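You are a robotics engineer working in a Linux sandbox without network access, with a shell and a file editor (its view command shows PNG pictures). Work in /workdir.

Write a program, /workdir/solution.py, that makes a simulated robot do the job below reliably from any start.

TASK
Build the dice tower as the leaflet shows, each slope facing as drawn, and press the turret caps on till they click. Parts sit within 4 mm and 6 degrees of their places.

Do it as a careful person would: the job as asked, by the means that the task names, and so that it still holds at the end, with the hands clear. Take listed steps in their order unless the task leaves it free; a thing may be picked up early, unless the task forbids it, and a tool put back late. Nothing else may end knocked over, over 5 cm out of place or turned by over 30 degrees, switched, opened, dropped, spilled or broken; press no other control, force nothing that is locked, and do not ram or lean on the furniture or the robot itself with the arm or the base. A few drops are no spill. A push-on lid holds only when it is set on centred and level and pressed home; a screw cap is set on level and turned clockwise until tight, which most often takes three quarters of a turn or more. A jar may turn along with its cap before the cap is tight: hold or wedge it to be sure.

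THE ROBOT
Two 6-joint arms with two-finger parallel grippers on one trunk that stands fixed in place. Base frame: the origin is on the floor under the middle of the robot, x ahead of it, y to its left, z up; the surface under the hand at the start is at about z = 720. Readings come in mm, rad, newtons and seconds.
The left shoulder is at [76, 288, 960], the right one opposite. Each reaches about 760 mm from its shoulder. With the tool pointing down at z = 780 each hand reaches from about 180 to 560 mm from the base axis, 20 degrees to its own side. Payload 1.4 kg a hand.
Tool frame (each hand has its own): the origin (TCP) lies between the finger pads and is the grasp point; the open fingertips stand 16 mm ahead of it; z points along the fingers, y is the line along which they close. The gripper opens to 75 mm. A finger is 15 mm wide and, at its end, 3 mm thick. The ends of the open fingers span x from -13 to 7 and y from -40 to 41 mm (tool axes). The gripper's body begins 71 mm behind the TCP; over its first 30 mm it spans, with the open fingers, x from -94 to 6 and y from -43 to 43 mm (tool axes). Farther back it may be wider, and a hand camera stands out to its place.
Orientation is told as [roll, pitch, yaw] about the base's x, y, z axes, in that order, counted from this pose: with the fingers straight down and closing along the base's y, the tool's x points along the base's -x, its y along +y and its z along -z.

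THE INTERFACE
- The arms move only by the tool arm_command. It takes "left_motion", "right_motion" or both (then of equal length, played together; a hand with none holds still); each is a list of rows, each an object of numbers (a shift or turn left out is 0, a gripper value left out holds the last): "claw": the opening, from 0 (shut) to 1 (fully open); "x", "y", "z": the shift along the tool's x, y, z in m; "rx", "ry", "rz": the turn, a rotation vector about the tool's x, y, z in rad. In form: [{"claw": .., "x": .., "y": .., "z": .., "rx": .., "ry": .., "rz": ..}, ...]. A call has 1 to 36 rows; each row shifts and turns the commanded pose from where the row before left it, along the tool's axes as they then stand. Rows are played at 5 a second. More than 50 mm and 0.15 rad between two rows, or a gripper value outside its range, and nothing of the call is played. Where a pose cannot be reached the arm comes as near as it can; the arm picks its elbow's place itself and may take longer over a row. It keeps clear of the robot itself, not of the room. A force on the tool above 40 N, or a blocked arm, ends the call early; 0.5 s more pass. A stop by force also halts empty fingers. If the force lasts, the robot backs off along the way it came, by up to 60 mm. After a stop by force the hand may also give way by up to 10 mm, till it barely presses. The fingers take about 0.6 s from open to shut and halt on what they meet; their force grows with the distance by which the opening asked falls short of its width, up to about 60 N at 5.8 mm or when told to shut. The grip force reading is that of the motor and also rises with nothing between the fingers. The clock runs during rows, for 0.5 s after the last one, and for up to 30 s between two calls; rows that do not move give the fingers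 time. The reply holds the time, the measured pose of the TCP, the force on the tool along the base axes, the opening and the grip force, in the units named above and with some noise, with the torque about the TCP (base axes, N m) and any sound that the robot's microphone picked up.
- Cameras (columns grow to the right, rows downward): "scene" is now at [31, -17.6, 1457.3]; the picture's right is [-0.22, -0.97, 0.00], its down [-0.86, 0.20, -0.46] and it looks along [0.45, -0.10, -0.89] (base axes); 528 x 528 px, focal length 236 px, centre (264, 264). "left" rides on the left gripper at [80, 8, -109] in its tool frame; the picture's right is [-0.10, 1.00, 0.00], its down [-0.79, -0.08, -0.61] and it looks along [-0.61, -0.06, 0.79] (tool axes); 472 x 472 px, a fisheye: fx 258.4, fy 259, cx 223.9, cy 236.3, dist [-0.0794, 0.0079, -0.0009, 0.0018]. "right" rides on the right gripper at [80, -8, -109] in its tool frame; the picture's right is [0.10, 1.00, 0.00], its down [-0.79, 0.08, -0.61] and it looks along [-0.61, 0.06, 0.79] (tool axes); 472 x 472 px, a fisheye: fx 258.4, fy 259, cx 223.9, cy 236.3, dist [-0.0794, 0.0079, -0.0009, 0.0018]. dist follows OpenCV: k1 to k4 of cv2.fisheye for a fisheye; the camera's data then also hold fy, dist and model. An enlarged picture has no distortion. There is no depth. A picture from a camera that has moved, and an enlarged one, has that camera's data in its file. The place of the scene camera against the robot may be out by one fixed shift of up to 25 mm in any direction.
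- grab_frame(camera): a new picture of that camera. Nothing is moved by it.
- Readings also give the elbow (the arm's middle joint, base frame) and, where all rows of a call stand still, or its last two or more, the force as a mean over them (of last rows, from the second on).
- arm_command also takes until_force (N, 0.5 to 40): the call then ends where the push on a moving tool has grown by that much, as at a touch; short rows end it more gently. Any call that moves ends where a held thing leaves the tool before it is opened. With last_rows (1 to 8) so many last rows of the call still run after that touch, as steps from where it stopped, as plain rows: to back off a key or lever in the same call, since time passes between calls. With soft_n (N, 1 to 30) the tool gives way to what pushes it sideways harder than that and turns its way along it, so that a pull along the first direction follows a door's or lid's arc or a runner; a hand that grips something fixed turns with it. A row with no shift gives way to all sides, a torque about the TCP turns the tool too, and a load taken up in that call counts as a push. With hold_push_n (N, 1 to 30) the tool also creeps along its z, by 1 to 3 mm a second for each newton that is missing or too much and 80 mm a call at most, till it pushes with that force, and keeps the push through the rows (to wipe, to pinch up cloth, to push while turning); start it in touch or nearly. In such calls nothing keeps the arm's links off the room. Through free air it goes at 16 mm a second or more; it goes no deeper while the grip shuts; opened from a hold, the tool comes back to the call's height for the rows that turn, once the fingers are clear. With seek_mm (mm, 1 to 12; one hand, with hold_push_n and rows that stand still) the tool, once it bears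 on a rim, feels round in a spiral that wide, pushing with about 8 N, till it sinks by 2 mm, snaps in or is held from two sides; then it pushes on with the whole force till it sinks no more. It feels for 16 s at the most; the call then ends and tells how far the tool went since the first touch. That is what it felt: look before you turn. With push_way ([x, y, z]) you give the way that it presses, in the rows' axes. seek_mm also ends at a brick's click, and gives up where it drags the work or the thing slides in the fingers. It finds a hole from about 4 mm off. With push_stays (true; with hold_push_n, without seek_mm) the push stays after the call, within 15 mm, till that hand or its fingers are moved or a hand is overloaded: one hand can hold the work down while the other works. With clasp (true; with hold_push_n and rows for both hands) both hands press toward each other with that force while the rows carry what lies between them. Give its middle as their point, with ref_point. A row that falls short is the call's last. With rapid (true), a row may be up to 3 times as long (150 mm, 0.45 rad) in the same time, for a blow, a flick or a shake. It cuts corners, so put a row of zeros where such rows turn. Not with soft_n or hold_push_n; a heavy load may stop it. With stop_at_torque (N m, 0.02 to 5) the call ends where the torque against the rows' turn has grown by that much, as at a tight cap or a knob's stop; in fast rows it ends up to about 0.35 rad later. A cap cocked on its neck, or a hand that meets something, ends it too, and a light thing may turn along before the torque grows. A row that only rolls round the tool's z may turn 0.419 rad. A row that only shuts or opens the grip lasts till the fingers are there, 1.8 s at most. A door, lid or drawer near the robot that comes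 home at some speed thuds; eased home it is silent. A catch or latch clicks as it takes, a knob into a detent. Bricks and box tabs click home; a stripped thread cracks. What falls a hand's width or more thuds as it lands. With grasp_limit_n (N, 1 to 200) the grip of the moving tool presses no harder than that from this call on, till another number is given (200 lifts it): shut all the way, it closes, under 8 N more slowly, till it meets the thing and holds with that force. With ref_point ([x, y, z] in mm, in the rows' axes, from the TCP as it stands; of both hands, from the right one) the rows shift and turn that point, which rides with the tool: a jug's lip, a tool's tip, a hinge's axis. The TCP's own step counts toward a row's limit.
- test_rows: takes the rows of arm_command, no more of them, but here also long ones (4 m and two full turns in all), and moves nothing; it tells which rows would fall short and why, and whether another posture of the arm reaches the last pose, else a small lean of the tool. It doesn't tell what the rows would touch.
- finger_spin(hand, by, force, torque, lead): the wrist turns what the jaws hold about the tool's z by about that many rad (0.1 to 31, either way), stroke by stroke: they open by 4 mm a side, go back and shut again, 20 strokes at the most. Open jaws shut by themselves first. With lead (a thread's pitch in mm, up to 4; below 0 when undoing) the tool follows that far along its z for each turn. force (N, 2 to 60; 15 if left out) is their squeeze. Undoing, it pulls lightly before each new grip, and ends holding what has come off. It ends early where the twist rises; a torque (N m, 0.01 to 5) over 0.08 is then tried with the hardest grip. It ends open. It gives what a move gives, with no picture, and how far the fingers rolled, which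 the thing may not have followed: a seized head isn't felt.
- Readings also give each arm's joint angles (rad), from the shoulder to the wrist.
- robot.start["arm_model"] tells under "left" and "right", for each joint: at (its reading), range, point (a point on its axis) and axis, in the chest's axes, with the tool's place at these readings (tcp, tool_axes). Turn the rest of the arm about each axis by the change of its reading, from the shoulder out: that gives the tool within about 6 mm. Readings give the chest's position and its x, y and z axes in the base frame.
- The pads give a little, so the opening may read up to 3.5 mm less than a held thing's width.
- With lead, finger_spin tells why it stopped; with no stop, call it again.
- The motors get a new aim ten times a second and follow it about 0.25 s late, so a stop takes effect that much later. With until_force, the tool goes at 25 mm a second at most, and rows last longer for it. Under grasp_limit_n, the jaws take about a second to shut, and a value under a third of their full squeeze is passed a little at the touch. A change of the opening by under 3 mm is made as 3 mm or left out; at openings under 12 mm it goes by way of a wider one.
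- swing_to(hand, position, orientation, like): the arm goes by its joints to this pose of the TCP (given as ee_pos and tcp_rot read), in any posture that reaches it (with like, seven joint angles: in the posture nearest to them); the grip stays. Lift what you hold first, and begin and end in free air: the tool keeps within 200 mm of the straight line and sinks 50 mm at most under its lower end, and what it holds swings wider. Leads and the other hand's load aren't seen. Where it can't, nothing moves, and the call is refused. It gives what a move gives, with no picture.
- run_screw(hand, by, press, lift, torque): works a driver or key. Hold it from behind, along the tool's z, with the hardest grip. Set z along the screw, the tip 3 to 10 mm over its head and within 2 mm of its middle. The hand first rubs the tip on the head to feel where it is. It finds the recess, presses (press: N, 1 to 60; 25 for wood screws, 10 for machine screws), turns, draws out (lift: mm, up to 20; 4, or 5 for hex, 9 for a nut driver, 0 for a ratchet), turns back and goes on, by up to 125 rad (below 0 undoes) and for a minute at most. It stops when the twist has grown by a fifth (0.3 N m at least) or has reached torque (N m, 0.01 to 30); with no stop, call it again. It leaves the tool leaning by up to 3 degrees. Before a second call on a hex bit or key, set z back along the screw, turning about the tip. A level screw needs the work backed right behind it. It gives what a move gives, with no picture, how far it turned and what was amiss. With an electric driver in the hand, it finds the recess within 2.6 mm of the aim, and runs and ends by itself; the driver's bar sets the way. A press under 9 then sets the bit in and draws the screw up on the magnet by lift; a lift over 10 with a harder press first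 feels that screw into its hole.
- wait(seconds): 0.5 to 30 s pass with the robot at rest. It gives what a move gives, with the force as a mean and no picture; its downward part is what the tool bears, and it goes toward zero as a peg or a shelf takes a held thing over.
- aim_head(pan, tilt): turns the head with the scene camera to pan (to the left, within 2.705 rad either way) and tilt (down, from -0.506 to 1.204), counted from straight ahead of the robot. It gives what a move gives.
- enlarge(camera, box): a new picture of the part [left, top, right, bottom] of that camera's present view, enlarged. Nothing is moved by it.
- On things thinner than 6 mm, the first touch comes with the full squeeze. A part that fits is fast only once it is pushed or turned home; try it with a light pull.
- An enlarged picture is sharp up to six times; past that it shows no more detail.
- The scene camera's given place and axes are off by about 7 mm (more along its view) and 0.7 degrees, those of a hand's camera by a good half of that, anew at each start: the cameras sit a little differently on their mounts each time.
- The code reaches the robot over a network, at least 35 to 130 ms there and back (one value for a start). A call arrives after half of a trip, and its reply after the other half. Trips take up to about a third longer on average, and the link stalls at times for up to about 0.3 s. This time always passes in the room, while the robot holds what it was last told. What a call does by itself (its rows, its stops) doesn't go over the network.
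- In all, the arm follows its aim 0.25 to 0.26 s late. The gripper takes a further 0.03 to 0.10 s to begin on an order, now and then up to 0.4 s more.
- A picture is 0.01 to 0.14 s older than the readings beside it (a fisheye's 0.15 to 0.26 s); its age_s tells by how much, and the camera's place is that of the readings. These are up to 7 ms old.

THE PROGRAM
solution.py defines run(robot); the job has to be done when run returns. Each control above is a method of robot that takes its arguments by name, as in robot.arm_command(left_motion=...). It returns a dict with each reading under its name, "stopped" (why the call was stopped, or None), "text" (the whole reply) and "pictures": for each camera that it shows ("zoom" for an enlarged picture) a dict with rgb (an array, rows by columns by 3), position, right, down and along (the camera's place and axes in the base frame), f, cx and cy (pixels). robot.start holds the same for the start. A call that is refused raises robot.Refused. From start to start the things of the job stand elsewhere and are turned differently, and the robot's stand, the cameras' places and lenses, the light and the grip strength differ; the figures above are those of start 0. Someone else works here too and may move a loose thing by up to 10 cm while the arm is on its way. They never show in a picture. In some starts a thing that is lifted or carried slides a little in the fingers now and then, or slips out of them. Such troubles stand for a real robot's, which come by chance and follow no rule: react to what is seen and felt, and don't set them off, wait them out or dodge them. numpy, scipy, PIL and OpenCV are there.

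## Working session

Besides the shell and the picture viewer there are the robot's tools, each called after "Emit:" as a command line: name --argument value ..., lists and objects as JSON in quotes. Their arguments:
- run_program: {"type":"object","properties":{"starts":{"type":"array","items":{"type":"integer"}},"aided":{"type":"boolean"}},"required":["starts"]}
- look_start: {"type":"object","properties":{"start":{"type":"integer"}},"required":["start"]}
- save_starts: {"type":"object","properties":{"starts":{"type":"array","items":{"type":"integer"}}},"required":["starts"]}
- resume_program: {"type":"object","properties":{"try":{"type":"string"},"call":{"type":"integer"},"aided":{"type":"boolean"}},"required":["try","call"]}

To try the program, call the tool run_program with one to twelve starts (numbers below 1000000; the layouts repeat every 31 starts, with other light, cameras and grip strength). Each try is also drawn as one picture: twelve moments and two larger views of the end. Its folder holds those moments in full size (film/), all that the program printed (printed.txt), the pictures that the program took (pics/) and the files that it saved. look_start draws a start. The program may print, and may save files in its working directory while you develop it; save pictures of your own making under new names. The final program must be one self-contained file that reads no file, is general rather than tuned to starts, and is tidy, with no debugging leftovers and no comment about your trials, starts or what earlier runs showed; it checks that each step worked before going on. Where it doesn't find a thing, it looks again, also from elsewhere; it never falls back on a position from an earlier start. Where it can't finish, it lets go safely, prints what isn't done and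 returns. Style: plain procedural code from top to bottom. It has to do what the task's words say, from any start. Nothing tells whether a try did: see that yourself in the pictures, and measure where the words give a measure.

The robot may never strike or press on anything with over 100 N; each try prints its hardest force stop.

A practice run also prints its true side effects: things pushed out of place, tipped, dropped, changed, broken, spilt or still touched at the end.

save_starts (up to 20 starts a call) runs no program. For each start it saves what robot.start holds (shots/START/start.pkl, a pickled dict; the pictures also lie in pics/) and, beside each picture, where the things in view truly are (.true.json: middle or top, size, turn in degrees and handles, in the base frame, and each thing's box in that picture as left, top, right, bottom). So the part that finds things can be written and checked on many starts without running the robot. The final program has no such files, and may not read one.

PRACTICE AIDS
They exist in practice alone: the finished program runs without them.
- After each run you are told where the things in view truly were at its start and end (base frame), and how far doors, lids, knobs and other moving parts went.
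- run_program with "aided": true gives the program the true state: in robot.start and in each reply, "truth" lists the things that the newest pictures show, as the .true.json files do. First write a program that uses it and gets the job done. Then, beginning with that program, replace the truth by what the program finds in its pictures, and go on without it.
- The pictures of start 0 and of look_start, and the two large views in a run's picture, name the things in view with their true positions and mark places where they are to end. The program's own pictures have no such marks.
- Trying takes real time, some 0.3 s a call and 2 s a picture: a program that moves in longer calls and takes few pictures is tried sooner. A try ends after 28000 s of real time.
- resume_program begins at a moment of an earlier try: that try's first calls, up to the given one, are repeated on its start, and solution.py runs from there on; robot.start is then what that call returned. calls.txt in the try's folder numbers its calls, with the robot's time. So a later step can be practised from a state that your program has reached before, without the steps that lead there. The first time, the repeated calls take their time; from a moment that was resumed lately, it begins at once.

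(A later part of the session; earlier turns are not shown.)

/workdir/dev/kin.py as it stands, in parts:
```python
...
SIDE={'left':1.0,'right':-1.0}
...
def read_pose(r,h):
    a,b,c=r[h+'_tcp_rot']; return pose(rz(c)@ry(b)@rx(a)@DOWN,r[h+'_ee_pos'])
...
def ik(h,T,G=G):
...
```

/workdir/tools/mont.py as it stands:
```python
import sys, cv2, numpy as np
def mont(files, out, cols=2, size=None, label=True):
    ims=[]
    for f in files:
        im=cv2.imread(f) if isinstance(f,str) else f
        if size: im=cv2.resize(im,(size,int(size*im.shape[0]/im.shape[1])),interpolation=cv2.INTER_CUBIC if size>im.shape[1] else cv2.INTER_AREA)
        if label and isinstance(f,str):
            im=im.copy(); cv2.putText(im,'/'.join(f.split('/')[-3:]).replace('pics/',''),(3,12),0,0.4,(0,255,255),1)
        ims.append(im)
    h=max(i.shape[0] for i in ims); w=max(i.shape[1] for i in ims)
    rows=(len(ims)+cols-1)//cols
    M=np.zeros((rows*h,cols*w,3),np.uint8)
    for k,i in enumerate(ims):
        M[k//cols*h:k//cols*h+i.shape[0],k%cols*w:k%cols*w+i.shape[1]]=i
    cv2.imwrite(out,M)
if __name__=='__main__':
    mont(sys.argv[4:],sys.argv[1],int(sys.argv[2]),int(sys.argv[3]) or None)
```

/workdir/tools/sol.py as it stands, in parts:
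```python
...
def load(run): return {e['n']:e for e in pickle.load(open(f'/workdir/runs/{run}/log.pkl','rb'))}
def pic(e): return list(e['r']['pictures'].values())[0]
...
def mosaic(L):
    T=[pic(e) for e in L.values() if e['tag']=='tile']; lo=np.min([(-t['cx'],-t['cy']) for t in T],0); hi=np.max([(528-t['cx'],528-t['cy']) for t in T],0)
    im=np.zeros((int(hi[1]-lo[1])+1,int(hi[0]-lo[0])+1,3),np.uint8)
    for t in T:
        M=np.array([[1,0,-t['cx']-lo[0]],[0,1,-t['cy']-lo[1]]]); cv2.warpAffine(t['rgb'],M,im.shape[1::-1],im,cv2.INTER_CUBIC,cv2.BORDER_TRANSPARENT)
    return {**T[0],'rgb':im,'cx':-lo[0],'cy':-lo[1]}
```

```bash
cd /workdir && cat dev/kin.py dev/ex.py tools/sol.py tools/build.py solution.py tools/m4.py; cat /tmp/c2.py
```

```text
import numpy as np
from scipy.spatial.transform import Rotation
SIDE={'left':1.0,'right':-1.0}
def rx(a): c,s=np.cos(a),np.sin(a); return np.array([[1,0,0],[0,c,-s],[0,s,c]])
def ry(a): c,s=np.cos(a),np.sin(a); return np.array([[c,0,s],[0,1,0],[-s,0,c]])
def rz(a): c,s=np.cos(a),np.sin(a); return np.array([[c,-s,0],[s,c,0],[0,0,1]])
DOWN=np.diag([-1.,1,-1])
def pose(R=np.eye(3),p=(0,0,0)):
    T=np.eye(4); T[:3,:3]=R; T[:3,3]=p; return T
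def inv(T): return pose(T[:3,:3].T,-T[:3,:3].T@T[:3,3])
def rotvec(R): return Rotation.from_matrix(R).as_rotvec()
def rot(v): return Rotation.from_rotvec(v).as_matrix()
def read_pose(r,h):
    a,b,c=r[h+'_tcp_rot']; return pose(rz(c)@ry(b)@rx(a)@DOWN,r[h+'_ee_pos'])
def read_q(r,h):
    q=r[h+'_joint angles']; s=SIDE[h]
    return np.array([-s*q[0],q[1],q[3],q[4],-s*(q[5]-np.pi/2),-s*q[6]])
G=dict(a=20.,u=264.,fx=-60.,fz=245.,w=74.,tx=44.,tz=166.3)
def fk(h,q,G=G,full=False):
    R=rz(q[0]); p=np.array([60,300*SIDE[h],960.]); P=[p]; A=[np.array([0,0,1.])]
    p=p+R@[G['a'],0,0]; P.append(p); A.append(R[:,1])
    R=R@ry(q[1]); p=p+R@[0,0,G['u']]; P.append(p); A.append(R[:,1])
    R=R@ry(q[2]); p=p+R@[G['fx'],0,G['fz']]; P.append(p); A.append(R[:,1])
    R=R@ry(q[3]); p=p+R@[0,0,G['w']]; P.append(p); A.append(R[:,0])
    R=R@rx(q[4]); P.append(p); A.append(R[:,2])
    R=R@rz(q[5]); p=p+R@[G['tx'],0,G['tz']]
    return (pose(R,p),np.array(P),np.array(A)) if full else pose(R,p)
def jac(h,q):
    T,P,A=fk(h,q,full=True)
    return np.vstack([np.cross(A,T[:3,3]-P).T,A.T])
def ik(h,T,G=G):
    R=T[:3,:3]; w=T[:3,3]-R@[G['tx'],0,G['tz']]-[60,300*SIDE[h],960.]
    az=np.arctan2(w[1],w[0]); L=rz(-az)@R
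    b=-np.arcsin(np.clip(L[1,2],-1,1)); th=np.arctan2(L[0,2],L[2,2])%(2*np.pi)
    M=(ry(th)@rx(b)).T@L; c=np.arctan2(M[1,0],M[0,0])
    x=np.hypot(w[0],w[1])-G['a']-G['w']*np.sin(th); z=w[2]-G['w']*np.cos(th)
    f=np.hypot(G['fx'],G['fz']); u=G['u']
    k=(x*x+z*z-u*u-f*f)/(2*u*f)
    if abs(k)>1: return None
    e=np.arccos(k); q2=np.arctan2(x,z)-np.arctan2(f*np.sin(e),u+f*np.cos(e)); q3=e-np.arctan2(G['fx'],G['fz'])
    return np.array([az,q2,q3,th-q2-q3,b,c])
import numpy as np, pickle, time
from kin import *
class S: pass
LOG=[]
def begin(robot):
    S.robot=robot; S.r=robot.start; S.cmd={h:read_pose(robot.start,h) for h in SIDE}; S.n=0; S.t0=time.time(); LOG.clear()
def call(name,tag=None,**kw):
    r=getattr(S.robot,name)(**kw); S.n+=1
    if 'time' in r: S.r=r
    LOG.append(dict(n=S.n,name=name,tag=tag,kw=kw,r=r,last={k:v for k,v in S.r.items() if k not in('pictures','text','arm_model')},cmd={h:S.cmd[h].copy() for h in SIDE},wall=time.time()-S.t0))
    return r
def save(): pickle.dump(LOG,open('log.pkl','wb'))
def rows_of(T0,Ts):
    rows=[]
    for T in Ts:
        D=inv(T0)@T; v=rotvec(D[:3,:3]); p=D[:3,3]/1000
        rows.append(dict(x=p[0],y=p[1],z=p[2],rx=v[0],ry=v[1],rz=v[2])); T0=T
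    return [{k:float(v) for k,v in r.items()} for r in rows]
def line(T0,T1,step=40,turn=0.13,n=None):
    v=rotvec(T0[:3,:3].T@T1[:3,:3]); d=T1[:3,3]-T0[:3,3]
    n=n or max(1,int(np.ceil(max(np.linalg.norm(d)/step,np.linalg.norm(v)/turn))))
    return [pose(T0[:3,:3]@rot(v*k/n),T0[:3,3]+d*k/n) for k in range(1,n+1)]
def play(paths,claw=None,tag=None,**kw):
    n=max(len(p) for p in paths.values()); m={}
    for h,p in paths.items():
        p=list(p)+[p[-1]]*(n-len(p)); m[h+'_motion']=rows_of(S.cmd[h],p); S.cmd[h]=p[-1]
        if claw is not None: m[h+'_motion'][0]['claw']=claw
    return call('arm_command',tag,**m,**kw)
def goto(h,T,hold=0,step=40,**kw): return play({h:line(S.cmd[h],T,step)+[T]*hold},**kw)
def tool(p,yaw=0,pitch=0,roll=0): return pose(rz(yaw)@ry(-pitch)@DOWN@rz(roll),p)
def swing(h,T,tag=None):
    e=Rotation.from_matrix(T[:3,:3]@DOWN).as_euler('xyz'); S.cmd[h]=T
    return call('swing_to',tag,hand=h,position=[float(x) for x in T[:3,3]],orientation=[float(x) for x in e])
def thing(name,k=0): return [t for t in S.robot.start['truth'] if t['name']==name][k]
def cam_pose(c): return pose(np.array([c['right'],c['down'],c['along']]).T,c['position'])
def project(c,X):
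    X=np.asarray(X,float); x,y,z=X[...,0],X[...,1],X[...,2]
    if c.get('model')=='fisheye':
        r=np.hypot(x,y)+1e-9; t=np.arctan2(r,z); k=c['dist']; t2=t*t
        s=t*(1+t2*(k[0]+t2*(k[1]+t2*(k[2]+t2*k[3]))))/r
        return np.stack([c['cx']+c['f']*x*s,c['cy']+c['fy']*y*s],-1)
    return np.stack([c['cx']+c['f']*x/z,c['cy']+c['f']*y/z],-1)
def apply(T,P): return np.asarray(P,float)@T[:3,:3].T+T[:3,3]
def cam_now(cam):
    c=S.robot.start['pictures'][cam]
    if cam=='scene': return cam_pose(c)
    return read_pose(S.r,cam)@inv(read_pose(S.robot.start,cam))@cam_pose(c)
def zoom(cam,P,rad,tag=None):
    c=S.robot.start['pictures'][cam]; X=apply(inv(cam_now(cam)),P); u=project(c,X); h=c['f']*rad/np.linalg.norm(X); W=c['rgb'].shape[0]
    h=min(h,W/2); u=np.clip(u,h,W-h)
    return call('enlarge',tag,camera=cam,box=[int(u[0]-h),int(u[1]-h),int(u[0]-h)+int(2*h),int(u[1]-h)+int(2*h)])
def grab(cam,tag=None): return call('grab_frame',tag,camera=cam)
def ok(h,T):
    q=ik(h,T)
    return q is not None and q[2]>0.3 and abs(q[3])<1.5 and abs(q[4])<1.5 and abs(q[5])<2.0
import os; os.environ['OPENBLAS_NUM_THREADS']='1'
import glob,pickle,time,sys,json
for _f in sorted(glob.glob('/workdir/src/[0-9]*.py')): exec(compile(open(_f).read(),_f,'exec'))
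from mont import mont
np.set_printoptions(linewidth=200,suppress=True,precision=2)
def load(run): return {e['n']:e for e in pickle.load(open(f'/workdir/runs/{run}/log.pkl','rb'))}
def pic(e): return list(e['r']['pictures'].values())[0]
def draw(v,bodies,screens=(),scale=1,crop=None,im=None):
    if im is None: im=cv2.resize(np.ascontiguousarray(v.rgb[:,:,::-1]),None,fx=scale,fy=scale,interpolation=cv2.INTER_CUBIC)
    U=[]
    for b in bodies:
        i=seen_edges(v,b,[*bodies,*screens])
        if not len(i): continue
        u,n,_,_=trace(v,b,i); d,s=nearest_edge(v,u,n,2); U.append(u)
        for p,dd,ss in zip((u+.5)*scale-.5,d,s):
            cv2.circle(im,(int(round(p[0]*8)),int(round(p[1]*8))),5,(0,255,0) if abs(dd)<0.9 and ss>0.03 else (255,0,255),-1,cv2.LINE_AA,3)
    if crop and U:
        U=np.vstack(U)*scale; lo=np.maximum(U.min(0)-crop,0).astype(int); hi=(U.max(0)+crop).astype(int); im=im[lo[1]:hi[1],lo[0]:hi[0]]
    return im
NAMES={'dice tower base':'base','dice ramp':'ramp','dice chute':'chute','corner post':'post','wall panel':'wall','window panel':'window','gate panel':'gate','tower crown':'crown','end fence':'fence','turret cap':'cap'}
def true_pose(t):
    k=NAMES[t['name']]; return k,shift(*t['centre'])@turn(Z,np.radians(t['yaw']))@shift(*-KINDS[k].model.middle)
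def mosaic(L):
    T=[pic(e) for e in L.values() if e['tag']=='tile']; lo=np.min([(-t['cx'],-t['cy']) for t in T],0); hi=np.max([(528-t['cx'],528-t['cy']) for t in T],0)
    im=np.zeros((int(hi[1]-lo[1])+1,int(hi[0]-lo[0])+1,3),np.uint8)
    for t in T:
        M=np.array([[1,0,-t['cx']-lo[0]],[0,1,-t['cy']-lo[1]]]); cv2.warpAffine(t['rgb'],M,im.shape[1::-1],im,cv2.INTER_CUBIC,cv2.BORDER_TRANSPARENT)
    return {**T[0],'rgb':im,'cx':-lo[0],'cy':-lo[1]}
import glob,sys
def source(): return ''.join(open(f).read() for f in sorted(glob.glob('/workdir/src/[0-9]*.py')))
if __name__=='__main__':
    s=source()
    if len(sys.argv)>1: s+='\n\nMODE=%r\n'%sys.argv[1:]+open('/workdir/tools/tail.py').read()
    open('/workdir/solution.py','w').write(s); print(s.count('\n'),'lines')
import sys; sys.path.insert(0,'/workdir/dev')
from ex import *
def jmove(goals,hold=0):
    paths={}
    n=max(int(np.ceil(max(np.abs(ik(h,T)-ik(h,S.cmd[h])).sum()/0.14,np.linalg.norm(T[:3,3]-S.cmd[h][:3,3])/30))) for h,T in goals.items())+1
    for h,T in goals.items():
        a,b=ik(h,S.cmd[h]),ik(h,T); paths[h]=[fk(h,a+(b-a)*k/n) for k in range(1,n+1)]+[T]*hold
    for i in range(0,n+hold,36): play({h:p[i:i+36] for h,p in paths.items()})
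def run(robot):
    begin(robot); rng=np.random.default_rng(2); b=thing('dice tower base'); target=np.array([*b['centre'][:2],760])
    park={h:tool([270,575*s,950],0.9*s) for h,s in SIDE.items()}
    for h in SIDE: swing(h,park[h])
    call('aim_head',pan=0,tilt=1.0); call('wait',seconds=0.5); grab('scene','raw')
    c=pic0=LOG[-1]['r']['pictures']['scene']
    def szoom(P,half,tag):
        u=project(c,apply(inv(cam_pose(c)),P)); h=int(c['f']*half); call('enlarge',tag,camera='scene',box=[int(u[0])-h,int(u[1])-h,int(u[0])+h,int(u[1])+h])
    for x in (330,640):
        for y in (400,0,-400): szoom([x,y,740],0.31,'tile')
    szoom([target[0]+230,target[1]+100,830],0.3,'leaflet')
    for h,s in SIDE.items():
        M=inv(read_pose(robot.start,h))@cam_pose(robot.start['pictures'][h]); C=[]
        while len(C)<300:
            az,el,d,sp=rng.uniform(-1.6,1.6),rng.uniform(0.5,1.5),rng.uniform(290,400),rng.uniform(-0.7,0.7)
            R=rz(az)@ry(el-np.pi/2)@DOWN@rz(sp)@ry(0.25); eye=target-d*(rz(az)@ry(el-np.pi/2)@DOWN)[:,2]; T=pose(R,eye-R@M[:3,3])
            q=ik(h,T)
            if ok(h,T) and T[2,3]>935 and eye[2]>950 and abs(q[3])<1.35 and abs(q[4])<1.2 and q[2]>0.6 and q[1]>-0.5 and q[2]<2.3 and s*T[1,3]>-200 and s*eye[1]>-200 and eye[0]>200 and T[0,3]<600: C.append((T,q))
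        pick=[0]; Q=np.array([q for _,q in C])*[2,2,2,1,1,0.6]
        while len(pick)<7: pick.append(int(np.argmax(np.min([np.linalg.norm(Q-Q[k],axis=1) for k in pick],0))))
        for k in sorted(pick,key=lambda k:Q[k,5]):
            mid=fk(h,(C[k][1]+ik(h,S.cmd[h]))/2)
            if mid[2,3]<930:
                mid[2,3]=950
                if ik(h,mid) is not None: jmove({h:mid})
            jmove({h:C[k][0]},hold=4); zoom(h,target,170,'cal')
        zoom(h,apply(read_pose(S.r,h),[0,0,-15]),75,'fingers')
        jmove({h:park[h]})
    if b['centre'][:2]==[431.0,-52.0] or abs(b['centre'][0]-431)<4:
        h='right'; jmove({h:tool([330,-640,800],-0.5,0.5)}); play({h:[S.cmd[h]]*4},claw=0); goto(h,tool([330,-640,725],-0.5,0.5),step=5); q0=ik(h,read_pose(S.r,h))
        for k in range(30):
            F=np.r_[rng.uniform(-2,2,2),-rng.uniform(5,16),0,0,0]; dq=jac(h,q0).T@F/1000/[80,80,80,15,10,10]
            play({h:line(S.cmd[h],fk(h,q0+dq),n=3)+[fk(h,q0+dq)]*3},tag='push')
        goto(h,tool([330,-640,800],-0.5,0.5))
    for e in LOG: e['r'].pop('truth',None); e['last'].pop('truth',None)
    LOG.append(dict(n=0,r=robot.start,name='start',tag='start',kw={},last=robot.start)); save()
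import sys,time; sys.path.insert(0,'/workdir/tools')
from meas import *
from kin import *
L=load('009_start11')
ZS=[16,4,-8,-22,-38]
def finger(p,gap):
    out=[]
    for s in (-1,1):
        ring=[[(x,s*(gap/2+y),z) for x in (p[4*k],p[4*k+1]) for y in (p[4*k+2],p[4*k+3])] for k,z in enumerate(ZS)]
        for k in range(len(ZS)-1):
            S=solid(ring[k]+ring[k+1],False)
            N={0:np.array([1.,0,0]),1:unit(np.array([-1.,0,0.8]))},{0:np.array([0,-s,0.]),1:unit(np.array([0,s,0.25]))}
            for j in range(4):
                pass
                S.lines.append((np.array(ring[k][j],float),np.array(ring[k+1][j],float),N[0][j//2],N[1][j%2]))
            if k==0:
                for a,b,n in ((0,1,N[0][0]),(0,2,N[1][0])): S.lines.append((np.array(ring[0][a],float),np.array(ring[0][b],float),n,np.array([0,0,1.])))
            out.append(S)
    rows=[]
    for S in out:
        for a,b,na,nb in S.lines: rows+=[np.r_[a+(b-a)*(k+.5)/6,unit(b-a),na,nb] for k in range(6)]
    E=np.array(rows); return SimpleNamespace(P=E[:,:3],along=E[:,3:6],A=E[:,6:9],B=E[:,9:],round=np.zeros(len(E),bool),solids=out)
p=np.array([4.8,-5.9,0.1,2.8, 6,-13.5,-0.2,4.3, 6.3,-25,0.4,6.3, 6.2,-37.6,1.3,11.5, 6.2,-53,2.3,18.5],float)
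V=[];mount={}
for n in (5,6,9,10,13,14,17,18,23,26,29):
    e=L[n]; h=e['kw']['camera']; c=pic(e); hh='left' if n>20 else h
    T=inv(read_pose(e['last'],hh))@cam_pose(c)
    if n>20: ch=[link(np.eye(4),8,2),link(T)]
    else: ch=mount.setdefault(h,[link(np.eye(4),3,0.3),link(T)])
    v=view(c,ch); v.gap=e['last'][hh+'_finger_gap']; V.append(v)
B=link(np.eye(4)); extra=[]
for st in range(20):
    d=pickle.load(open(f'shots/{st}/start.pkl','rb'))
    for h in SIDE:
        c=d['pictures'][h]; v=view(c,[link(np.eye(4),3,0.25),link(inv(read_pose(d,h))@cam_pose(c))]); v.gap=75; V.append(v); extra.append(v.chain[0])
for k in [0,1]+list(range(8,51)):
    b=(finger(p,V[k].gap),[B]); search([V[k]],[b],V[k].chain[0]); fit([V[k]],[b],reaches=(3,3,2,2)); del V[k].far
links=[mount['left'][0],mount['right'][0]]+[v.chain[0] for v in V[8:]]
for reach in (5,5,4,4,3,3,2,2,2,2):
    n=len(p); H=np.zeros((n+6*len(links),n+6*len(links))); g0=np.zeros(n+6*len(links)); q=[]
    for v in V:
        sh=finger(p,v.gap); b=(sh,[B]); i=seen_edges(v,b,[b]); u,nn,X,g=trace(v,b,i); d,s=nearest_edge(v,u,nn,reach)
        C=chain_pose(v.chain); gw=g@C[:3,:3].T; J=np.zeros((len(i),n+6*len(links)))
        for j in range(n): J[:,j]=(gw*(finger(p+0.01*np.eye(n)[j],v.gap).P-sh.P)[i]).sum(1)*100
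        k=[l is v.chain[0] for l in links].index(True); F=links[k].T; gl=gw@F[:3,:3]; J[:,n+6*k:n+6*k+6]=-np.c_[gl,np.cross(apply(inv(F),sh.P[i]),gl)]
        w=np.clip((s-0.015)/0.08,0,1)/(1+(d/(0.4*reach))**2)**2; H+=J.T@(J*w[:,None]); g0+=J.T@(w*d); q.append(((abs(d)<.9)&(s>.03)).mean())
    pr=np.r_[np.ones(n)/4,np.concatenate([1/l.doubt**2 for l in links])]; used=np.r_[np.zeros(n),np.concatenate([np.r_[l.T[:3,3],rotvec(l.T[:3,:3])] for l in links])]
    pr[2]=100; used[2]=p[2]
    x=np.linalg.solve(H+np.diag(pr),g0-pr*used); p+=x[:n]
    for k,l in enumerate(links): nudge(l,x[n+6*k:n+6*k+6])
print(p.reshape(-1,4).round(1),np.round(q,2)); 
E=np.array([np.r_[l.T[:3,3],np.degrees(rotvec(l.T[:3,:3]))] for l in links]); print(E[:5].round(1)); print(E[5::2].mean(0),E[5::2].std(0),E[6::2].mean(0),E[6::2].std(0))
mont([cv2.resize(draw(V[k],[(finger(p,V[k].gap),[B])],crop=40),None,fx=0.8,fy=0.8,interpolation=cv2.INTER_AREA) for k in (0,3,8,10)],'v/a.png',2)
print(E[5:,:3].round(1).reshape(-1,6)[:20])
for k in (1,3,5):
    v=V[k]; l=link(np.eye(4),4,0.25); v.chain=[l,v.chain[1]]; b=(finger(p,v.gap),[B]); print(search([v],[b],l),fit([v],[b],reaches=(3,3,2,2)),l.T[:3,3])
mont([cv2.resize(draw(V[k],[(finger(p,V[k].gap),[B])],crop=40),None,fx=0.8,fy=0.8,interpolation=cv2.INTER_AREA) for k in (0,3,8,10)],'v/a.png',2)
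import sys; sys.path.insert(0,'/workdir/tools')
from sol import *
ims=[]
for st in map(int,sys.argv[1:]):
    L=load(f'012_start{st}'); p=mosaic(L); cam=hinge(camera_pose(p),[450,0,720],14,0.8); v=as_view(p,cam); world.things=[]
    T=[true_pose(t) for t in L[0]['r']['truth']]; t0=time.time(); map_table(v); out=[]
    for kind in ('base','full_rack'):
        f=find_parts(v,kind,1,[np.eye(4)],12); world.things+=f; out.append(f'{kind} {[round(q,2) for _,q in find_parts.log][:2]} {time.time()-t0:.1f}s'.replace('np.float64',''))
    base,rack=world.things[1:]; P0=[P for k,P in T if k=='base'][0]; out.append(str((base.pose[:3,3]-P0[:3,3]).round(0)))
    cam[0].pose=shift(*(P0[:3,3]-base.pose[:3,3]))@cam[0].pose; cam[0].doubt[:3]=5
    R=shift(*(rack.pose[:3,3]+P0[:3,3]-base.pose[:3,3])[:2],720)@turn(Z,heading(rack.pose)); base.pose=P0
    B=[body(KINDS['base'].model,[link(P0)]),body(KINDS['full_rack'].model,[link(R,(8,8,0),(0,0,1.5))])]
    search([v],B[:1],cam[0]); search([v],B[1:],B[1].chain[0]); fit([v],B); cam[0].doubt[:]=0; rack.pose=chained(B[1].chain); rack.kind='rack'; map_table(v); take_stock(v,rack)
    out.append(f'{B[1].agree:.2f} '+''.join(t.kind[:2] for t in world.things if t.kind in PANELS)+' e%.0f'%max(min(length(P[:3,3]-t.pose[:3,3]) for t in all_of(k)) for k,P in T if k in('post','wall','gate','window','fence')))
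    for kind,n in dict(crown=1,chute=2,ramp=1,cap=4).items():
        t1=time.time(); f=find_parts(v,kind,n,KINDS[kind].rests if kind=='cap' else [np.eye(4)]); world.things+=f; m=KINDS[kind].model.middle
        err=[min([length(moved(P,m)-moved(x.pose,m)) for x in f],default=99) for k,P in T if k==kind]
        ang=[min([np.degrees(length(to_step(inverse(P@S)@x.pose)[3:])) for x in f for S in spins(KINDS[kind].folds)],default=99) for k,P in T if k==kind!='cap']
        rest=max([q for P,q in find_parts.log if all(length(moved(P,m)-moved(x.pose,m))>12 for x in f)],default=0)
        out.append(f'{kind}{len(f)} q{min([q for P,q in find_parts.log for x in f if x.pose is P],default=0):.2f}/{rest:.2f} e{max(err):.0f},{max(ang,default=0):.0f} {time.time()-t1:.1f}s')
    print(st,' | '.join(out)); im=draw(v,as_screens(world.things)); pickle.dump(world.__dict__,open(f'/workdir/shots/world{st}.pkl','wb'))
    print('   caps',[(*moved(t.pose,[0,0,12])[:2].round().astype(int).tolist(),int(np.degrees(np.arccos(t.pose[2,2])))) for t in all_of('cap')])
    for poly in [world.table]+world.boards+[moved(t.pose,[(0,-200,0),(0,200,0),(150,200,0),(150,-200,0)])[:,:2] for t in all_of('leaflet')]:
        poly=cv2.convexHull(poly.astype(np.float32)).reshape(-1,2); u=pixels(v,moved(inverse(chained(cam)),np.c_[poly,np.full(len(poly),722)])); cv2.polylines(im,[u.astype(np.int32)],True,(0,255,255),2)
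    ims.append(im[100:850])
mont(ims,'v/a.png',3,520)
```

```bash
cd /workdir && ls runs runs/012_start0 shots v; cat tools/m5.py tools/m6.py tools/lg.py; nproc; free -m
```

```text
runs:
002_start1
003_start0
004_start11
005_start11
006_start11
006_start2
006_start8
007_start11
008_start3
008_start4
008_start6
009_start11
010_start0
011_start15
011_start2
011_start8
012_start0
012_start1
012_start2
012_start3
012_start4
012_start5
012_start6
012_start7
012_start8
012_start9

runs/012_start0:
calls.txt
film
film.png
log.pkl
pics
printed.txt
solution.py

shots:
0
1
10
11
12
13
14
15
16
17
18
19
2
3
4
5
6
7
8
9
world0.pkl
world1.pkl
world2.pkl
world3.pkl
world4.pkl
world5.pkl
world6.pkl
world7.pkl
world8.pkl
world9.pkl

v:
a.png
b.png
c.png
import sys,time,inspect; sys.path.insert(0,'/workdir/tools')
from meas import *
from kin import *
import json
def prism(xz,y): return solid([(x,b,z) for x,z in xz for b in y])
def chute(l=33,w=29,wi=18,h=44,hr=3.8,hv=23.5,x0=-33,z0=43,x1=6,z1=18,t=4):
    p=[box((-l,l),(a*wi,a*w),(0,h)) for a in(-1,1)]+[circle(0,a*hv,h,hr) for a in(-1,1)]
    p.append(prism([(x0,z0),(x1,z1),(x1,z1-t),(x0,z0-t)],(-wi,wi)))
    return shape(p,2)
def crown(w=58,t=14,o=28,s=45,hh=5.5,ml=16,mi=45,mo=58,top=26):
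    p=[box((-w,w),(-w,w),(0,t)),square(0,0,t,o)]+[square(a*s,b*s,t,hh) for a in(-1,1) for b in(-1,1)]
    for a in(-1,1): p+=[box((-ml,ml),(a*mi,a*mo),(t,top)),box((a*mi,a*mo),(-ml,ml),(t,top))]
    return shape(p,2)
def cap(r=11,h=14,top=31,tip=1.3,hr=4):
    return shape([turned(0,0,[(r,0),(r,h),(tip,top)],32),circle(0,0,0,hr,(0,0,-1))],1.5)
def defaults(f): return {k:float(v.default) for k,v in inspect.signature(f).parameters.items()}
def from_dir(run,n):
    c=json.load(open(f'runs/{run}/pics/{n:03d}_zoom.json')); c['rgb']=cv2.imread(f'runs/{run}/pics/{n:03d}_zoom.png')[:,:,::-1]; return c
L7,L9=load('007_start11'),load('009_start11')
def go(make,par,items,free,tag):
    B=link(np.eye(4)); V=[]; sh=make(**par)
    for c,W in items:
        C=cam_pose(c); M=pose(C[:3,:3],W[:3,3]); a=link(inv(W)@M,9,2); v=view(c,[a,link(inv(M)@C)])
        search([v],[(sh,[B])],a,count=9000); fit([v],[(sh,[B])],reaches=(5,4,3,3,2,2)); v.chain=[link(chain_pose(v.chain),1,1)]; V.append(v)
    par=fit_shape(make,par,V,[B],free,reaches=(12,10,8,8,6,6,4,4,3,2,2)); sh=make(**par)
    ims=[draw(v,[(sh,[B])],crop=20,scale=2) for v in V]
    return [cv2.resize(i,None,fx=390/max(i.shape),fy=390/max(i.shape),interpolation=cv2.INTER_AREA) for i in ims]
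P=lambda x,y,z,a: pose(rz(np.radians(a)),[x,y,z])
if __name__=='__main__':
    W=P(368,343,728,-115); ims=go(chute,defaults(chute),[(pic(L7[4]),W),(pic(L9[23]),W),(from_dir('004_start11',19),W),(from_dir('003_start0',8),P(289,-110,720,1))],['w','wi','hr','hv','x0','z0','x1','z1','t','h'],'')
    W=P(348,59,720,57); ims+=go(chute,{**defaults(chute),'x1':33,'z1':4.5},[(pic(L7[15]),W),(pic(L7[22]),W),(from_dir('004_start11',21),W),(from_dir('003_start0',9),P(275,116,728,-111))],['w','wi','hr','hv','x0','z0','x1','z1','t','h'],'')
    W=P(491,176,728,79); ims+=go(crown,defaults(crown),[(pic(L7[12]),W),(pic(L7[11]),W),(from_dir('004_start11',15),W),(pic(L7[17]),W)],['t','o','s','hh','ml','mi','mo','top'],'')
    mont(ims,'v/a.png',4)
import sys; sys.path.insert(0,'/tmp')
from m5 import *
def post(w=9,g=2.7,core=4.5,sh=148,ch=3,cw=1.5,pr=4,pt=2.5,pl=4,top=171,foot=14):
    p=[box((-core,core),(-core,core),(foot,sh)),turned(0,0,[(pr,sh),(pr,top-pl),(pt,top)]),box((-w,w),(-w,w),(0,foot))]
    for a in(-1,1):
        for b in(-1,1):
            p.append(solid([(a*x,b*y,z) for z,i in((foot,g),(sh-ch,g),(sh,g+cw)) for x in(i,w) for y in(i,w)]))
    return shape(p,2)
def panel(w=40,t=2,h=133,c=4,cz=4,cb=4,cbz=6):
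    return shape([prism([(a*x,z) for a in(-1,1) for x,z in((w-cb,0),(w,cbz),(w,h-cz),(w-c,h))],(-t,t))],2)
def fence(w=56.5,t=3,h=34,c=4,cz=4,cb=4,cbz=4): return panel(w,t,h,c,cz,cb,cbz)
if __name__=='__main__':
    W=P(352,-283,728,-11); ims=go(post,defaults(post),[(pic(L7[34]),W),(pic(L7[35]),W),(from_dir('004_start11',22),P(363,-229,728,-11)),(pic(L7[42]),P(363,-229,728,-11))],['g','core','sh','ch','cw','pr','pt','pl','foot'],'')
    W=P(540,-264,728,-11); G=P(508,-426,728,-11); ims+=go(panel,defaults(panel),[(pic(L7[43]),W),(pic(L7[46]),G),(from_dir('004_start11',18),G),(from_dir('004_start11',17),W)],['t','h','c','cz','cb','cbz'],'')
    W=P(419,-281,728,-101); ims+=go(fence,defaults(fence),[(pic(L7[38]),W),(pic(L7[42]),W)],['t','h','c','cz','cb','cbz'],'')
    def lying(x,y,z,a): return pose(rz(np.radians(a))@ry(np.pi/2),[x,y,z])@pose(p=[0,0,-15.5])
    for a in (0,):
        ims+=go(cap,defaults(cap),[(from_dir('004_start11',15),lying(479,321,739,136+90)),(from_dir('003_start0',8),lying(375,-83,731,178+90))],['h','top','tip','hr'],'')
    mont(ims,'v/a.png',4)
import sys,pickle,cv2,numpy as np
sys.path.insert(0,'/workdir/dev'); sys.path.insert(0,'/workdir/tools')
from mont import mont
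def load(run): return {e['n']:e for e in pickle.load(open(f'/workdir/runs/{run}/log.pkl','rb'))}
def pic(e): return list(e['r']['pictures'].values())[0]
if __name__=='__main__':
    L=load(sys.argv[1]); ims=[]
    for n in sys.argv[4:]:
        im=pic(L[int(n)])['rgb'][:,:,::-1].copy(); cv2.putText(im,n,(3,15),0,0.5,(0,255,255),1); ims.append(im)
    mont(ims,'/workdir/v/a.png',int(sys.argv[2]),int(sys.argv[3]) or None)
2
               total        used        free      shared  buff/cache   available
Mem:            3984         341        3461          13         401        3642
Swap:              0           0           0
```

```bash
cd /workdir && python3 - <<'E'
import sys; sys.path.insert(0,'tools')
from sol import *
L=load('012_start0')
for e in list(L.values())[:14]+list(L.values())[-3:]: print(e['n'],e['name'],e['tag'],{k:v for k,v in e['kw'].items() if 'motion' not in k})
p=mosaic(L); cv2.imwrite('v/a.png',p['rgb'][:,:,::-1]); print(p['rgb'].shape,p['f'])
e=[e for e in L.values() if e['tag']=='leaflet'][0]; cv2.imwrite('v/b.png',pic(e)['rgb'][:,:,::-1])
e=[e for e in L.values() if e['name']=='arm_command'][0]; print(e['r'].keys()); print(e['r']['text'])
print({k:v for k,v in pic([e for e in L.values() if e['tag']=='cal'][0]).items() if k!='rgb'})
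print({k:v for k,v in L[0]['r']['pictures']['left'].items() if k!='rgb'})
for t in L[0]['r']['truth']: print(t)
E
```

```text
1 swing_to None {'hand': 'left', 'position': [270.0, 575.0, 950.0], 'orientation': [0.0, 0.0, 0.9]}
2 swing_to None {'hand': 'right', 'position': [270.0, -575.0, 950.0], 'orientation': [0.0, 0.0, -0.9]}
3 aim_head None {'pan': 0, 'tilt': 1.0}
4 wait None {'seconds': 0.5}
5 grab_frame raw {'camera': 'scene'}
6 enlarge tile {'camera': 'scene', 'box': [67, 236, 213, 382]}
7 enlarge tile {'camera': 'scene', 'box': [191, 237, 337, 383]}
8 enlarge tile {'camera': 'scene', 'box': [314, 237, 460, 383]}
9 enlarge tile {'camera': 'scene', 'box': [89, 162, 235, 308]}
10 enlarge tile {'camera': 'scene', 'box': [191, 162, 337, 308]}
11 enlarge tile {'camera': 'scene', 'box': [292, 162, 438, 308]}
12 enlarge leaflet {'camera': 'scene', 'box': [204, 134, 344, 274]}
13 arm_command None {}
14 arm_command None {}
45 enlarge fingers {'camera': 'right', 'box': [68, 91, 380, 403]}
46 arm_command None {}
0 start start {}
(800, 1422, 3) 855.2
dict_keys(['stopped', 'text', 'time', 'left_ee_pos', 'left_tcp_rot', 'left_contact_force', 'left_wrist_torque', 'left_finger_gap', 'left_gripper_force', 'left_joint angles', 'left_elbow', 'right_ee_pos', 'right_tcp_rot', 'right_contact_force', 'right_wrist_torque', 'right_finger_gap', 'right_gripper_force', 'right_joint angles', 'right_elbow', "left joints allow a turn about the tool's z of", 'chest position', 'chest axes', 'head pan, tilt', 'pictures'])
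time: 14.0
left_ee_pos: [390.7, -100.6, 968.9]
left_tcp_rot: [-0.345, -0.349, 0.859]
left_contact_force: [-2.1, 2.3, -1.7]
left_wrist_torque: [0.05, -0.03, 0.02]
left_finger_gap: 75.0
left_gripper_force: 0.1
left_joint angles: [0.927, 0.737, 0.0, 0.888, 1.225, 1.967, 1.665]
left_elbow: [178.9, 141.8, 1155.1]
right_ee_pos: [270.2, -573.9, 951.8]
right_tcp_rot: [-0.005, -0.012, -0.886]
right_contact_force: [-0.8, 2.1, -0.7]
right_wrist_torque: [-0.04, 0.01, -0.01]
right_finger_gap: 75.0
right_gripper_force: 0.1
right_joint angles: [-0.911, 0.447, 0.0, 1.386, 1.297, 1.576, -0.024]
right_elbow: [141.9, -405.9, 1198.0]
left joints allow a turn about the tool's z of: [0.524, -0.349]
chest position: [-0.1, 0.1, 960.0]
chest axes: [[1.0, 0.0, 0.0], [0.0, 1.0, 0.0], [0.0, 0.0, 1.0]]
head pan, tilt: [0.002, 1.0]
{'position': array([ 248.7, -193.3, 1042. ]), 'right': array([-0.55,  0.75, -0.36]), 'down': array([0.21, 0.54, 0.81]), 'along': array([ 0.8 ,  0.38, -0.46]), 'f': 289.1, 'cx': 221.5, 'cy': 456.0, 'age_s': 0.208}
{'position': array([ 241.1,   90.6, 1055. ]), 'right': array([ 0.11,  0.99, -0.01]), 'down': array([ 0.79, -0.08,  0.61]), 'along': array([ 0.6 , -0.08, -0.79]), 'f': 258.4, 'cx': 223.9, 'cy': 236.3, 'fy': 259.0, 'dist': array([-0.08,  0.01, -0.  ,  0.  ]), 'model': 'fisheye', 'age_s': 0.211}
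{'name': 'dice tower base', 'centre': [489.0, -139.0, 792.0], 'size': [248.0, 124.0, 145.0], 'yaw': -96.0, 'tilt': 0, 'foot_top_z': [720.0, 865.0]}
{'name': 'dice ramp', 'centre': [275.0, 116.0, 750.0], 'size': [66.0, 58.0, 44.0], 'yaw': -111.0, 'tilt': 0, 'foot_top_z': [728.0, 772.0]}
{'name': 'dice chute', 'centre': [539.0, 379.0, 742.0], 'size': [66.0, 58.0, 44.0], 'yaw': 117.0, 'tilt': 0, 'foot_top_z': [720.0, 764.0]}
{'name': 'dice chute', 'centre': [289.0, -110.0, 742.0], 'size': [66.0, 58.0, 44.0], 'yaw': 1.0, 'tilt': 0, 'foot_top_z': [720.0, 764.0]}
{'name': 'corner post', 'centre': [296.0, -352.0, 813.0], 'size': [18.0, 18.0, 171.0], 'yaw': -85.0, 'tilt': 0, 'foot_top_z': [728.0, 899.0]}
{'name': 'corner post', 'centre': [300.0, -407.0, 813.0], 'size': [18.0, 18.0, 171.0], 'yaw': -85.0, 'tilt': 0, 'foot_top_z': [728.0, 899.0]}
{'name': 'corner post', 'centre': [304.0, -462.0, 813.0], 'size': [18.0, 18.0, 171.0], 'yaw': -85.0, 'tilt': 0, 'foot_top_z': [728.0, 899.0]}
{'name': 'corner post', 'centre': [309.0, -517.0, 813.0], 'size': [18.0, 18.0, 171.0], 'yaw': -85.0, 'tilt': 0, 'foot_top_z': [728.0, 899.0]}
{'name': 'wall panel', 'centre': [475.0, -338.0, 794.0], 'size': [80.0, 4.0, 133.0], 'yaw': 5.0, 'tilt': 0, 'foot_top_z': [728.0, 861.0]}
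{'name': 'wall panel', 'centre': [484.0, -448.0, 794.0], 'size': [80.0, 4.0, 133.0], 'yaw': 5.0, 'tilt': 0, 'foot_top_z': [728.0, 861.0]}
{'name': 'gate panel', 'centre': [488.0, -502.0, 794.0], 'size': [80.0, 4.0, 133.0], 'yaw': 5.0, 'tilt': 0, 'foot_top_z': [728.0, 861.0]}
{'name': 'window panel', 'centre': [479.0, -393.0, 794.0], 'size': [80.0, 4.0, 133.0], 'yaw': 5.0, 'tilt': 0, 'foot_top_z': [728.0, 861.0]}
{'name': 'tower crown', 'centre': [561.0, 169.0, 739.0], 'size': [116.0, 116.0, 26.0], 'yaw': 80.0, 'tilt': 6, 'foot_top_z': [720.0, 759.0]}
{'name': 'end fence', 'centre': [364.0, -387.0, 745.0], 'size': [113.0, 6.0, 34.0], 'yaw': -85.0, 'tilt': 0, 'foot_top_z': [728.0, 762.0]}
{'name': 'turret cap', 'centre': [375.0, -83.0, 731.0], 'size': [22.0, 22.0, 31.0], 'yaw': 178.0, 'tilt': 90, 'foot_top_z': [717.0, 744.0]}
{'name': 'turret cap', 'centre': [426.0, 151.0, 739.0], 'size': [22.0, 22.0, 31.0], 'yaw': 17.0, 'tilt': 90, 'foot_top_z': [728.0, 750.0]}
```

View /workdir/v/a.png

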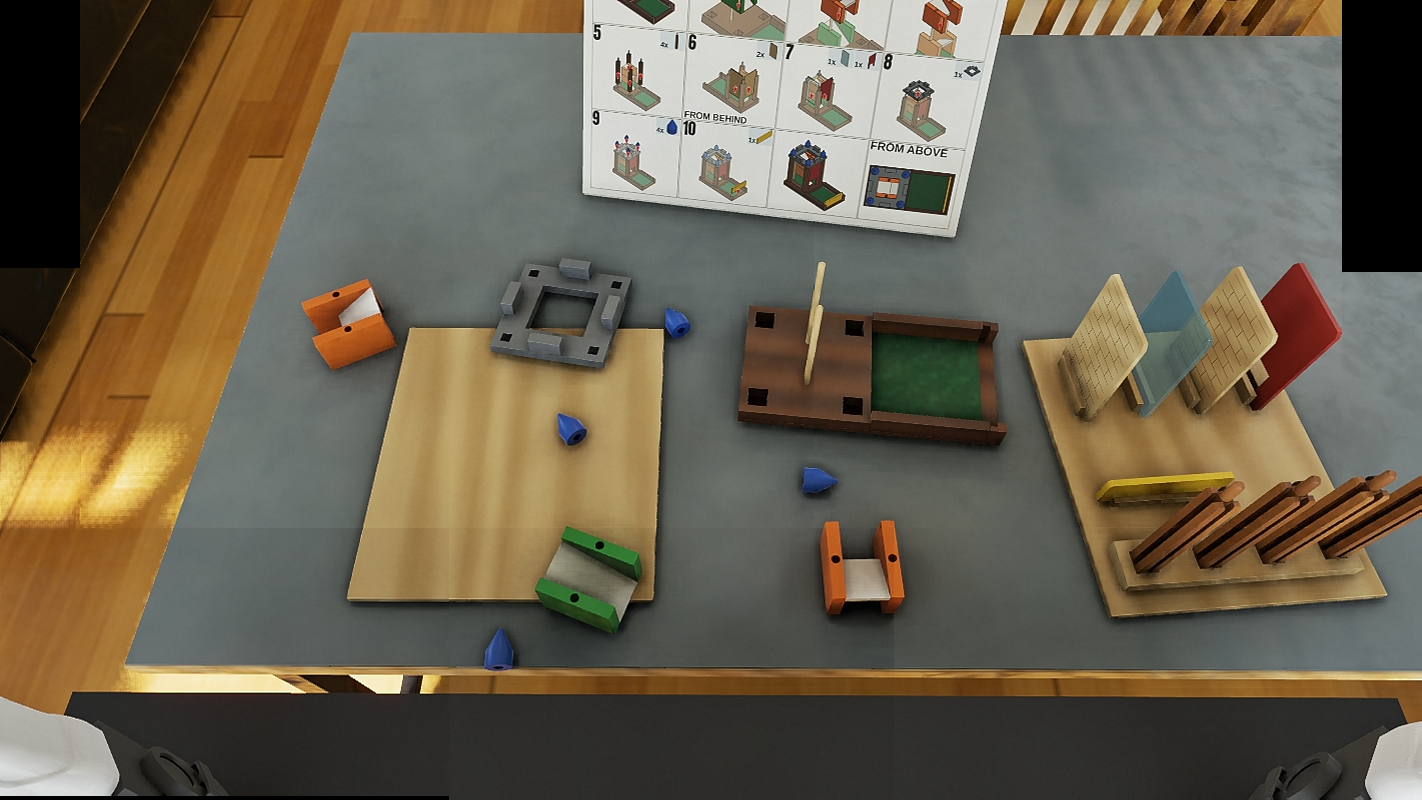

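```bash
cd /workdir && python3 - <<'E'
import sys; sys.path.insert(0,'tools'); sys.path.insert(0,'dev')
import pickle,numpy as np
np.set_printoptions(linewidth=200,suppress=True,precision=2)
from kin import *
from lg import load
d=pickle.load(open('shots/0/start.pkl','rb'))
for h in SIDE: print([ (j['range']) for j in d['arm_model'][h]['joints']] if 'joints' in d['arm_model'][h] else d['arm_model'][h])
print({tuple(np.round(pickle.load(open(f'shots/{s}/start.pkl','rb'))['chest position'])) for s in range(20)})
for st in range(10):
    L=load(f'012_start{st}'); out=[]
    for h in SIDE:
        A=[];prev=None
        for n in sorted(L):
            e=L[n]
            if e['name']=='arm_command' and e['tag'] is None and h+'_motion' in e['kw']:
                qc=ik(h,e['cmd'][h]); qr=ik(h,read_pose(e['r'],h))
                rows=e['kw'][h+'_motion']
                if prev is not None and abs(rows[-1]['x'])<1e-9 and e['r']['stopped'] is None: A.append((np.sign(qc-prev)*(abs(qc-prev)>0.06),(qc-qr)*1000))
                prev=qc
        S=np.array([a for a,_ in A]); E=np.array([b for _,b in A])
        out.append(' '.join('%+3.0f/%+3.0f'%(E[S[:,j]<0,j].mean() if (S[:,j]<0).any() else 0,E[S[:,j]>0,j].mean() if (S[:,j]>0).any() else 0) for j in range(6)))
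    print(st,' || '.join(out))
E
```

```text
{'at': [0.62029, 0.40561, 0.0, 1.47794, 1.25402, 1.55753, 0.6079], 'range': [[-2.58309, 3.01942], [-1.53589, 2.05949], [0.0, 0.0], [0.03491, 3.05433], [-1.53589, 1.53589], [0.03491, 3.10669], [-2.05949, 2.05949]], 'point': [[60.0, 300.0, -40.9], [76.3, 288.4, 0.0], [76.3, 288.4, 0.0], [161.0, 227.8, 242.6], [365.7, 81.6, 224.3], [398.1, 58.5, 150.5], [365.8, 81.0, 115.0]], 'axis': [[0.0, 0.0, -1.0], [0.5812, 0.8137, 0.0], [0.0, 0.0, 0.0], [0.5812, 0.8137, 0.0], [0.5812, 0.8137, 0.0], [0.8137, -0.5812, 0.0041], [0.0044, 0.0132, 0.9999]], 'slides': [False, False, False, False, False, False, False], 'tcp': [321.3, 79.8, -15.8], 'tool_axes': [[-0.9999, 0.0124, 0.0042], [0.0124, 0.9998, -0.0133], [-0.0044, -0.0132, -0.9999]]}
{'at': [-0.82449, 0.39287, 0.0, 1.49069, 1.24913, 1.57673, -0.8128], 'range': [[-2.58309, 3.01942], [-1.53589, 2.05949], [0.0, 0.0], [0.03491, 3.05433], [-1.53589, 1.53589], [0.03491, 3.10669], [-2.05949, 2.05949]], 'point': [[60.0, -300.0, -40.9], [73.6, -314.7, 0.0], [73.6, -314.7, 0.0], [142.2, -388.9, 243.9], [313.0, -573.6, 225.6], [340.3, -603.1, 151.9], [313.5, -574.4, 116.3]], 'axis': [[0.0, 0.0, 1.0], [0.7342, 0.6789, 0.0], [0.0, 0.0, 0.0], [0.7342, 0.6789, 0.0], [0.7342, 0.6789, 0.0], [-0.6789, 0.7342, -0.0088], [0.0016, -0.0105, -0.9999]], 'slides': [False, False, False, False, False, False, False], 'tcp': [269.7, -575.3, -14.8], 'tool_axes': [[-0.9999, 0.0116, -0.0017], [0.0116, 0.9999, -0.0105], [0.0016, -0.0105, -0.9999]]}
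{(np.float64(-0.0), np.float64(0.0), np.float64(960.0))}
0  -5/ +5 -27/+25 -25/+17 -16/+17 -14/+13 -15/ +9 ||  -7/ +8 -16/+19 -16/+12 -11/ +6  -8/+16  -9/+13
1  -6/ +5 -27/+26 -23/+11 -21/+15 -17/+14  -9/+10 ||  -5/ +7 -23/+20 -19/+15 -15/+14 -13/+14  +0/ +9
2  -4/ +4 -30/+21 -11/+16 -14/+11 -14/+12  -7/ +9 ||  -2/ +4 -26/+22 -26/+19 -18/+16 -11/+10  +0/+10
3  -3/ +8 -13/+23 -27/+12 -13/+15 -11/+15  +0/ +8 ||  -9/ +7 -22/+17 -20/+15 -14/+13 -16/+12  -4/+11
4  -6/ +5 -18/+28 -30/+11 -11/+14 -15/+12  +0/ +7 ||  -5/ +3 -27/+15 -18/+19 -17/+11 -15/+11  -6/ +6
5  -6/ +6 -22/+20 -16/+15 -15/+10 -11/+17  +0/+11 ||  -7/ +7 -27/+20 -15/+15 -18/+12 -16/+12  +0/+11
6  -5/ +8 -20/+22 -22/+13 -18/+15 -12/+15  +0/+13 ||  -4/ +6 -19/+20 -18/+16 -17/+11 -10/+13  +0/ +7
7  -4/ +4 -23/+24 -24/+18 -17/+13 -16/+17  +0/+12 ||  -7/ +2 -17/+21 -15/ +9 -12/+10 -17/+16  +0/ +6
8  -3/ +8 -29/+26 -23/+17 -21/+16 -11/+13  -9/+13 ||  -8/ +5 -19/+24 -23/+11 -15/+14 -11/+10  +0/ +9
9  -5/ +6 -22/+18 -17/+20 -22/+15 -11/+13  +0/+12 ||  -5/ +4 -15/+23 -25/+11 -17/+15 -16/+11  +0/+10
```

```bash
cd /workdir && ls runs/010_start0/film; cat runs/010_start0/calls.txt | tail -5; python3 - <<'E'
import sys; sys.path.insert(0,'tools')
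from lg import *
for run in ('010_start0','012_start3','012_start4'):
  try:
    L=load(run)
    print(run,{str(e['r'].get('stopped'))[:150] for e in L.values()})
  except Exception as ex: print(ex)
L=load('012_start0'); print(L[1]['r']['text'][:300]); print(L[6]['r'].keys())
E
```

```text
00_0s.png
01_5s.png
02_5s.png
03_11s.png
04_11s.png
05_14s.png
06_14s.png
07_17s.png
08_17s.png
09_23s.png
10_23s.png
11_25s.png
13 17.5 s grab_frame
14 21.1 s arm_command
15 21.2 s grab_frame
16 22.8 s arm_command
17 25.2 s arm_command
010_start0 {'None', "stopped in row 9 (right hand): the force on the tool changed by as much as was asked; the commanded pose now lies on the row's line, as far along as t"}
012_start3 {'None'}
012_start4 {'None'}
time: 1.8
left_ee_pos: [269.5, 574.7, 950.6]
left_tcp_rot: [0.009, -0.01, 0.925]
left_contact_force: [-1.1, -1.1, -0.6]
left_wrist_torque: [0.03, -0.01, 0.03]
left_finger_gap: 75.0
left_gripper_force: 0.1
left_joint angles: [-0.916, 0.449, 0.0, 1.388, 1.295, 1.58, 0.01]
left_elbow: [142.0, 407.0, 11
dict_keys(['stopped', 'text', '3.62 times; it has an f, cx and cy of its own', 'pictures'])
```

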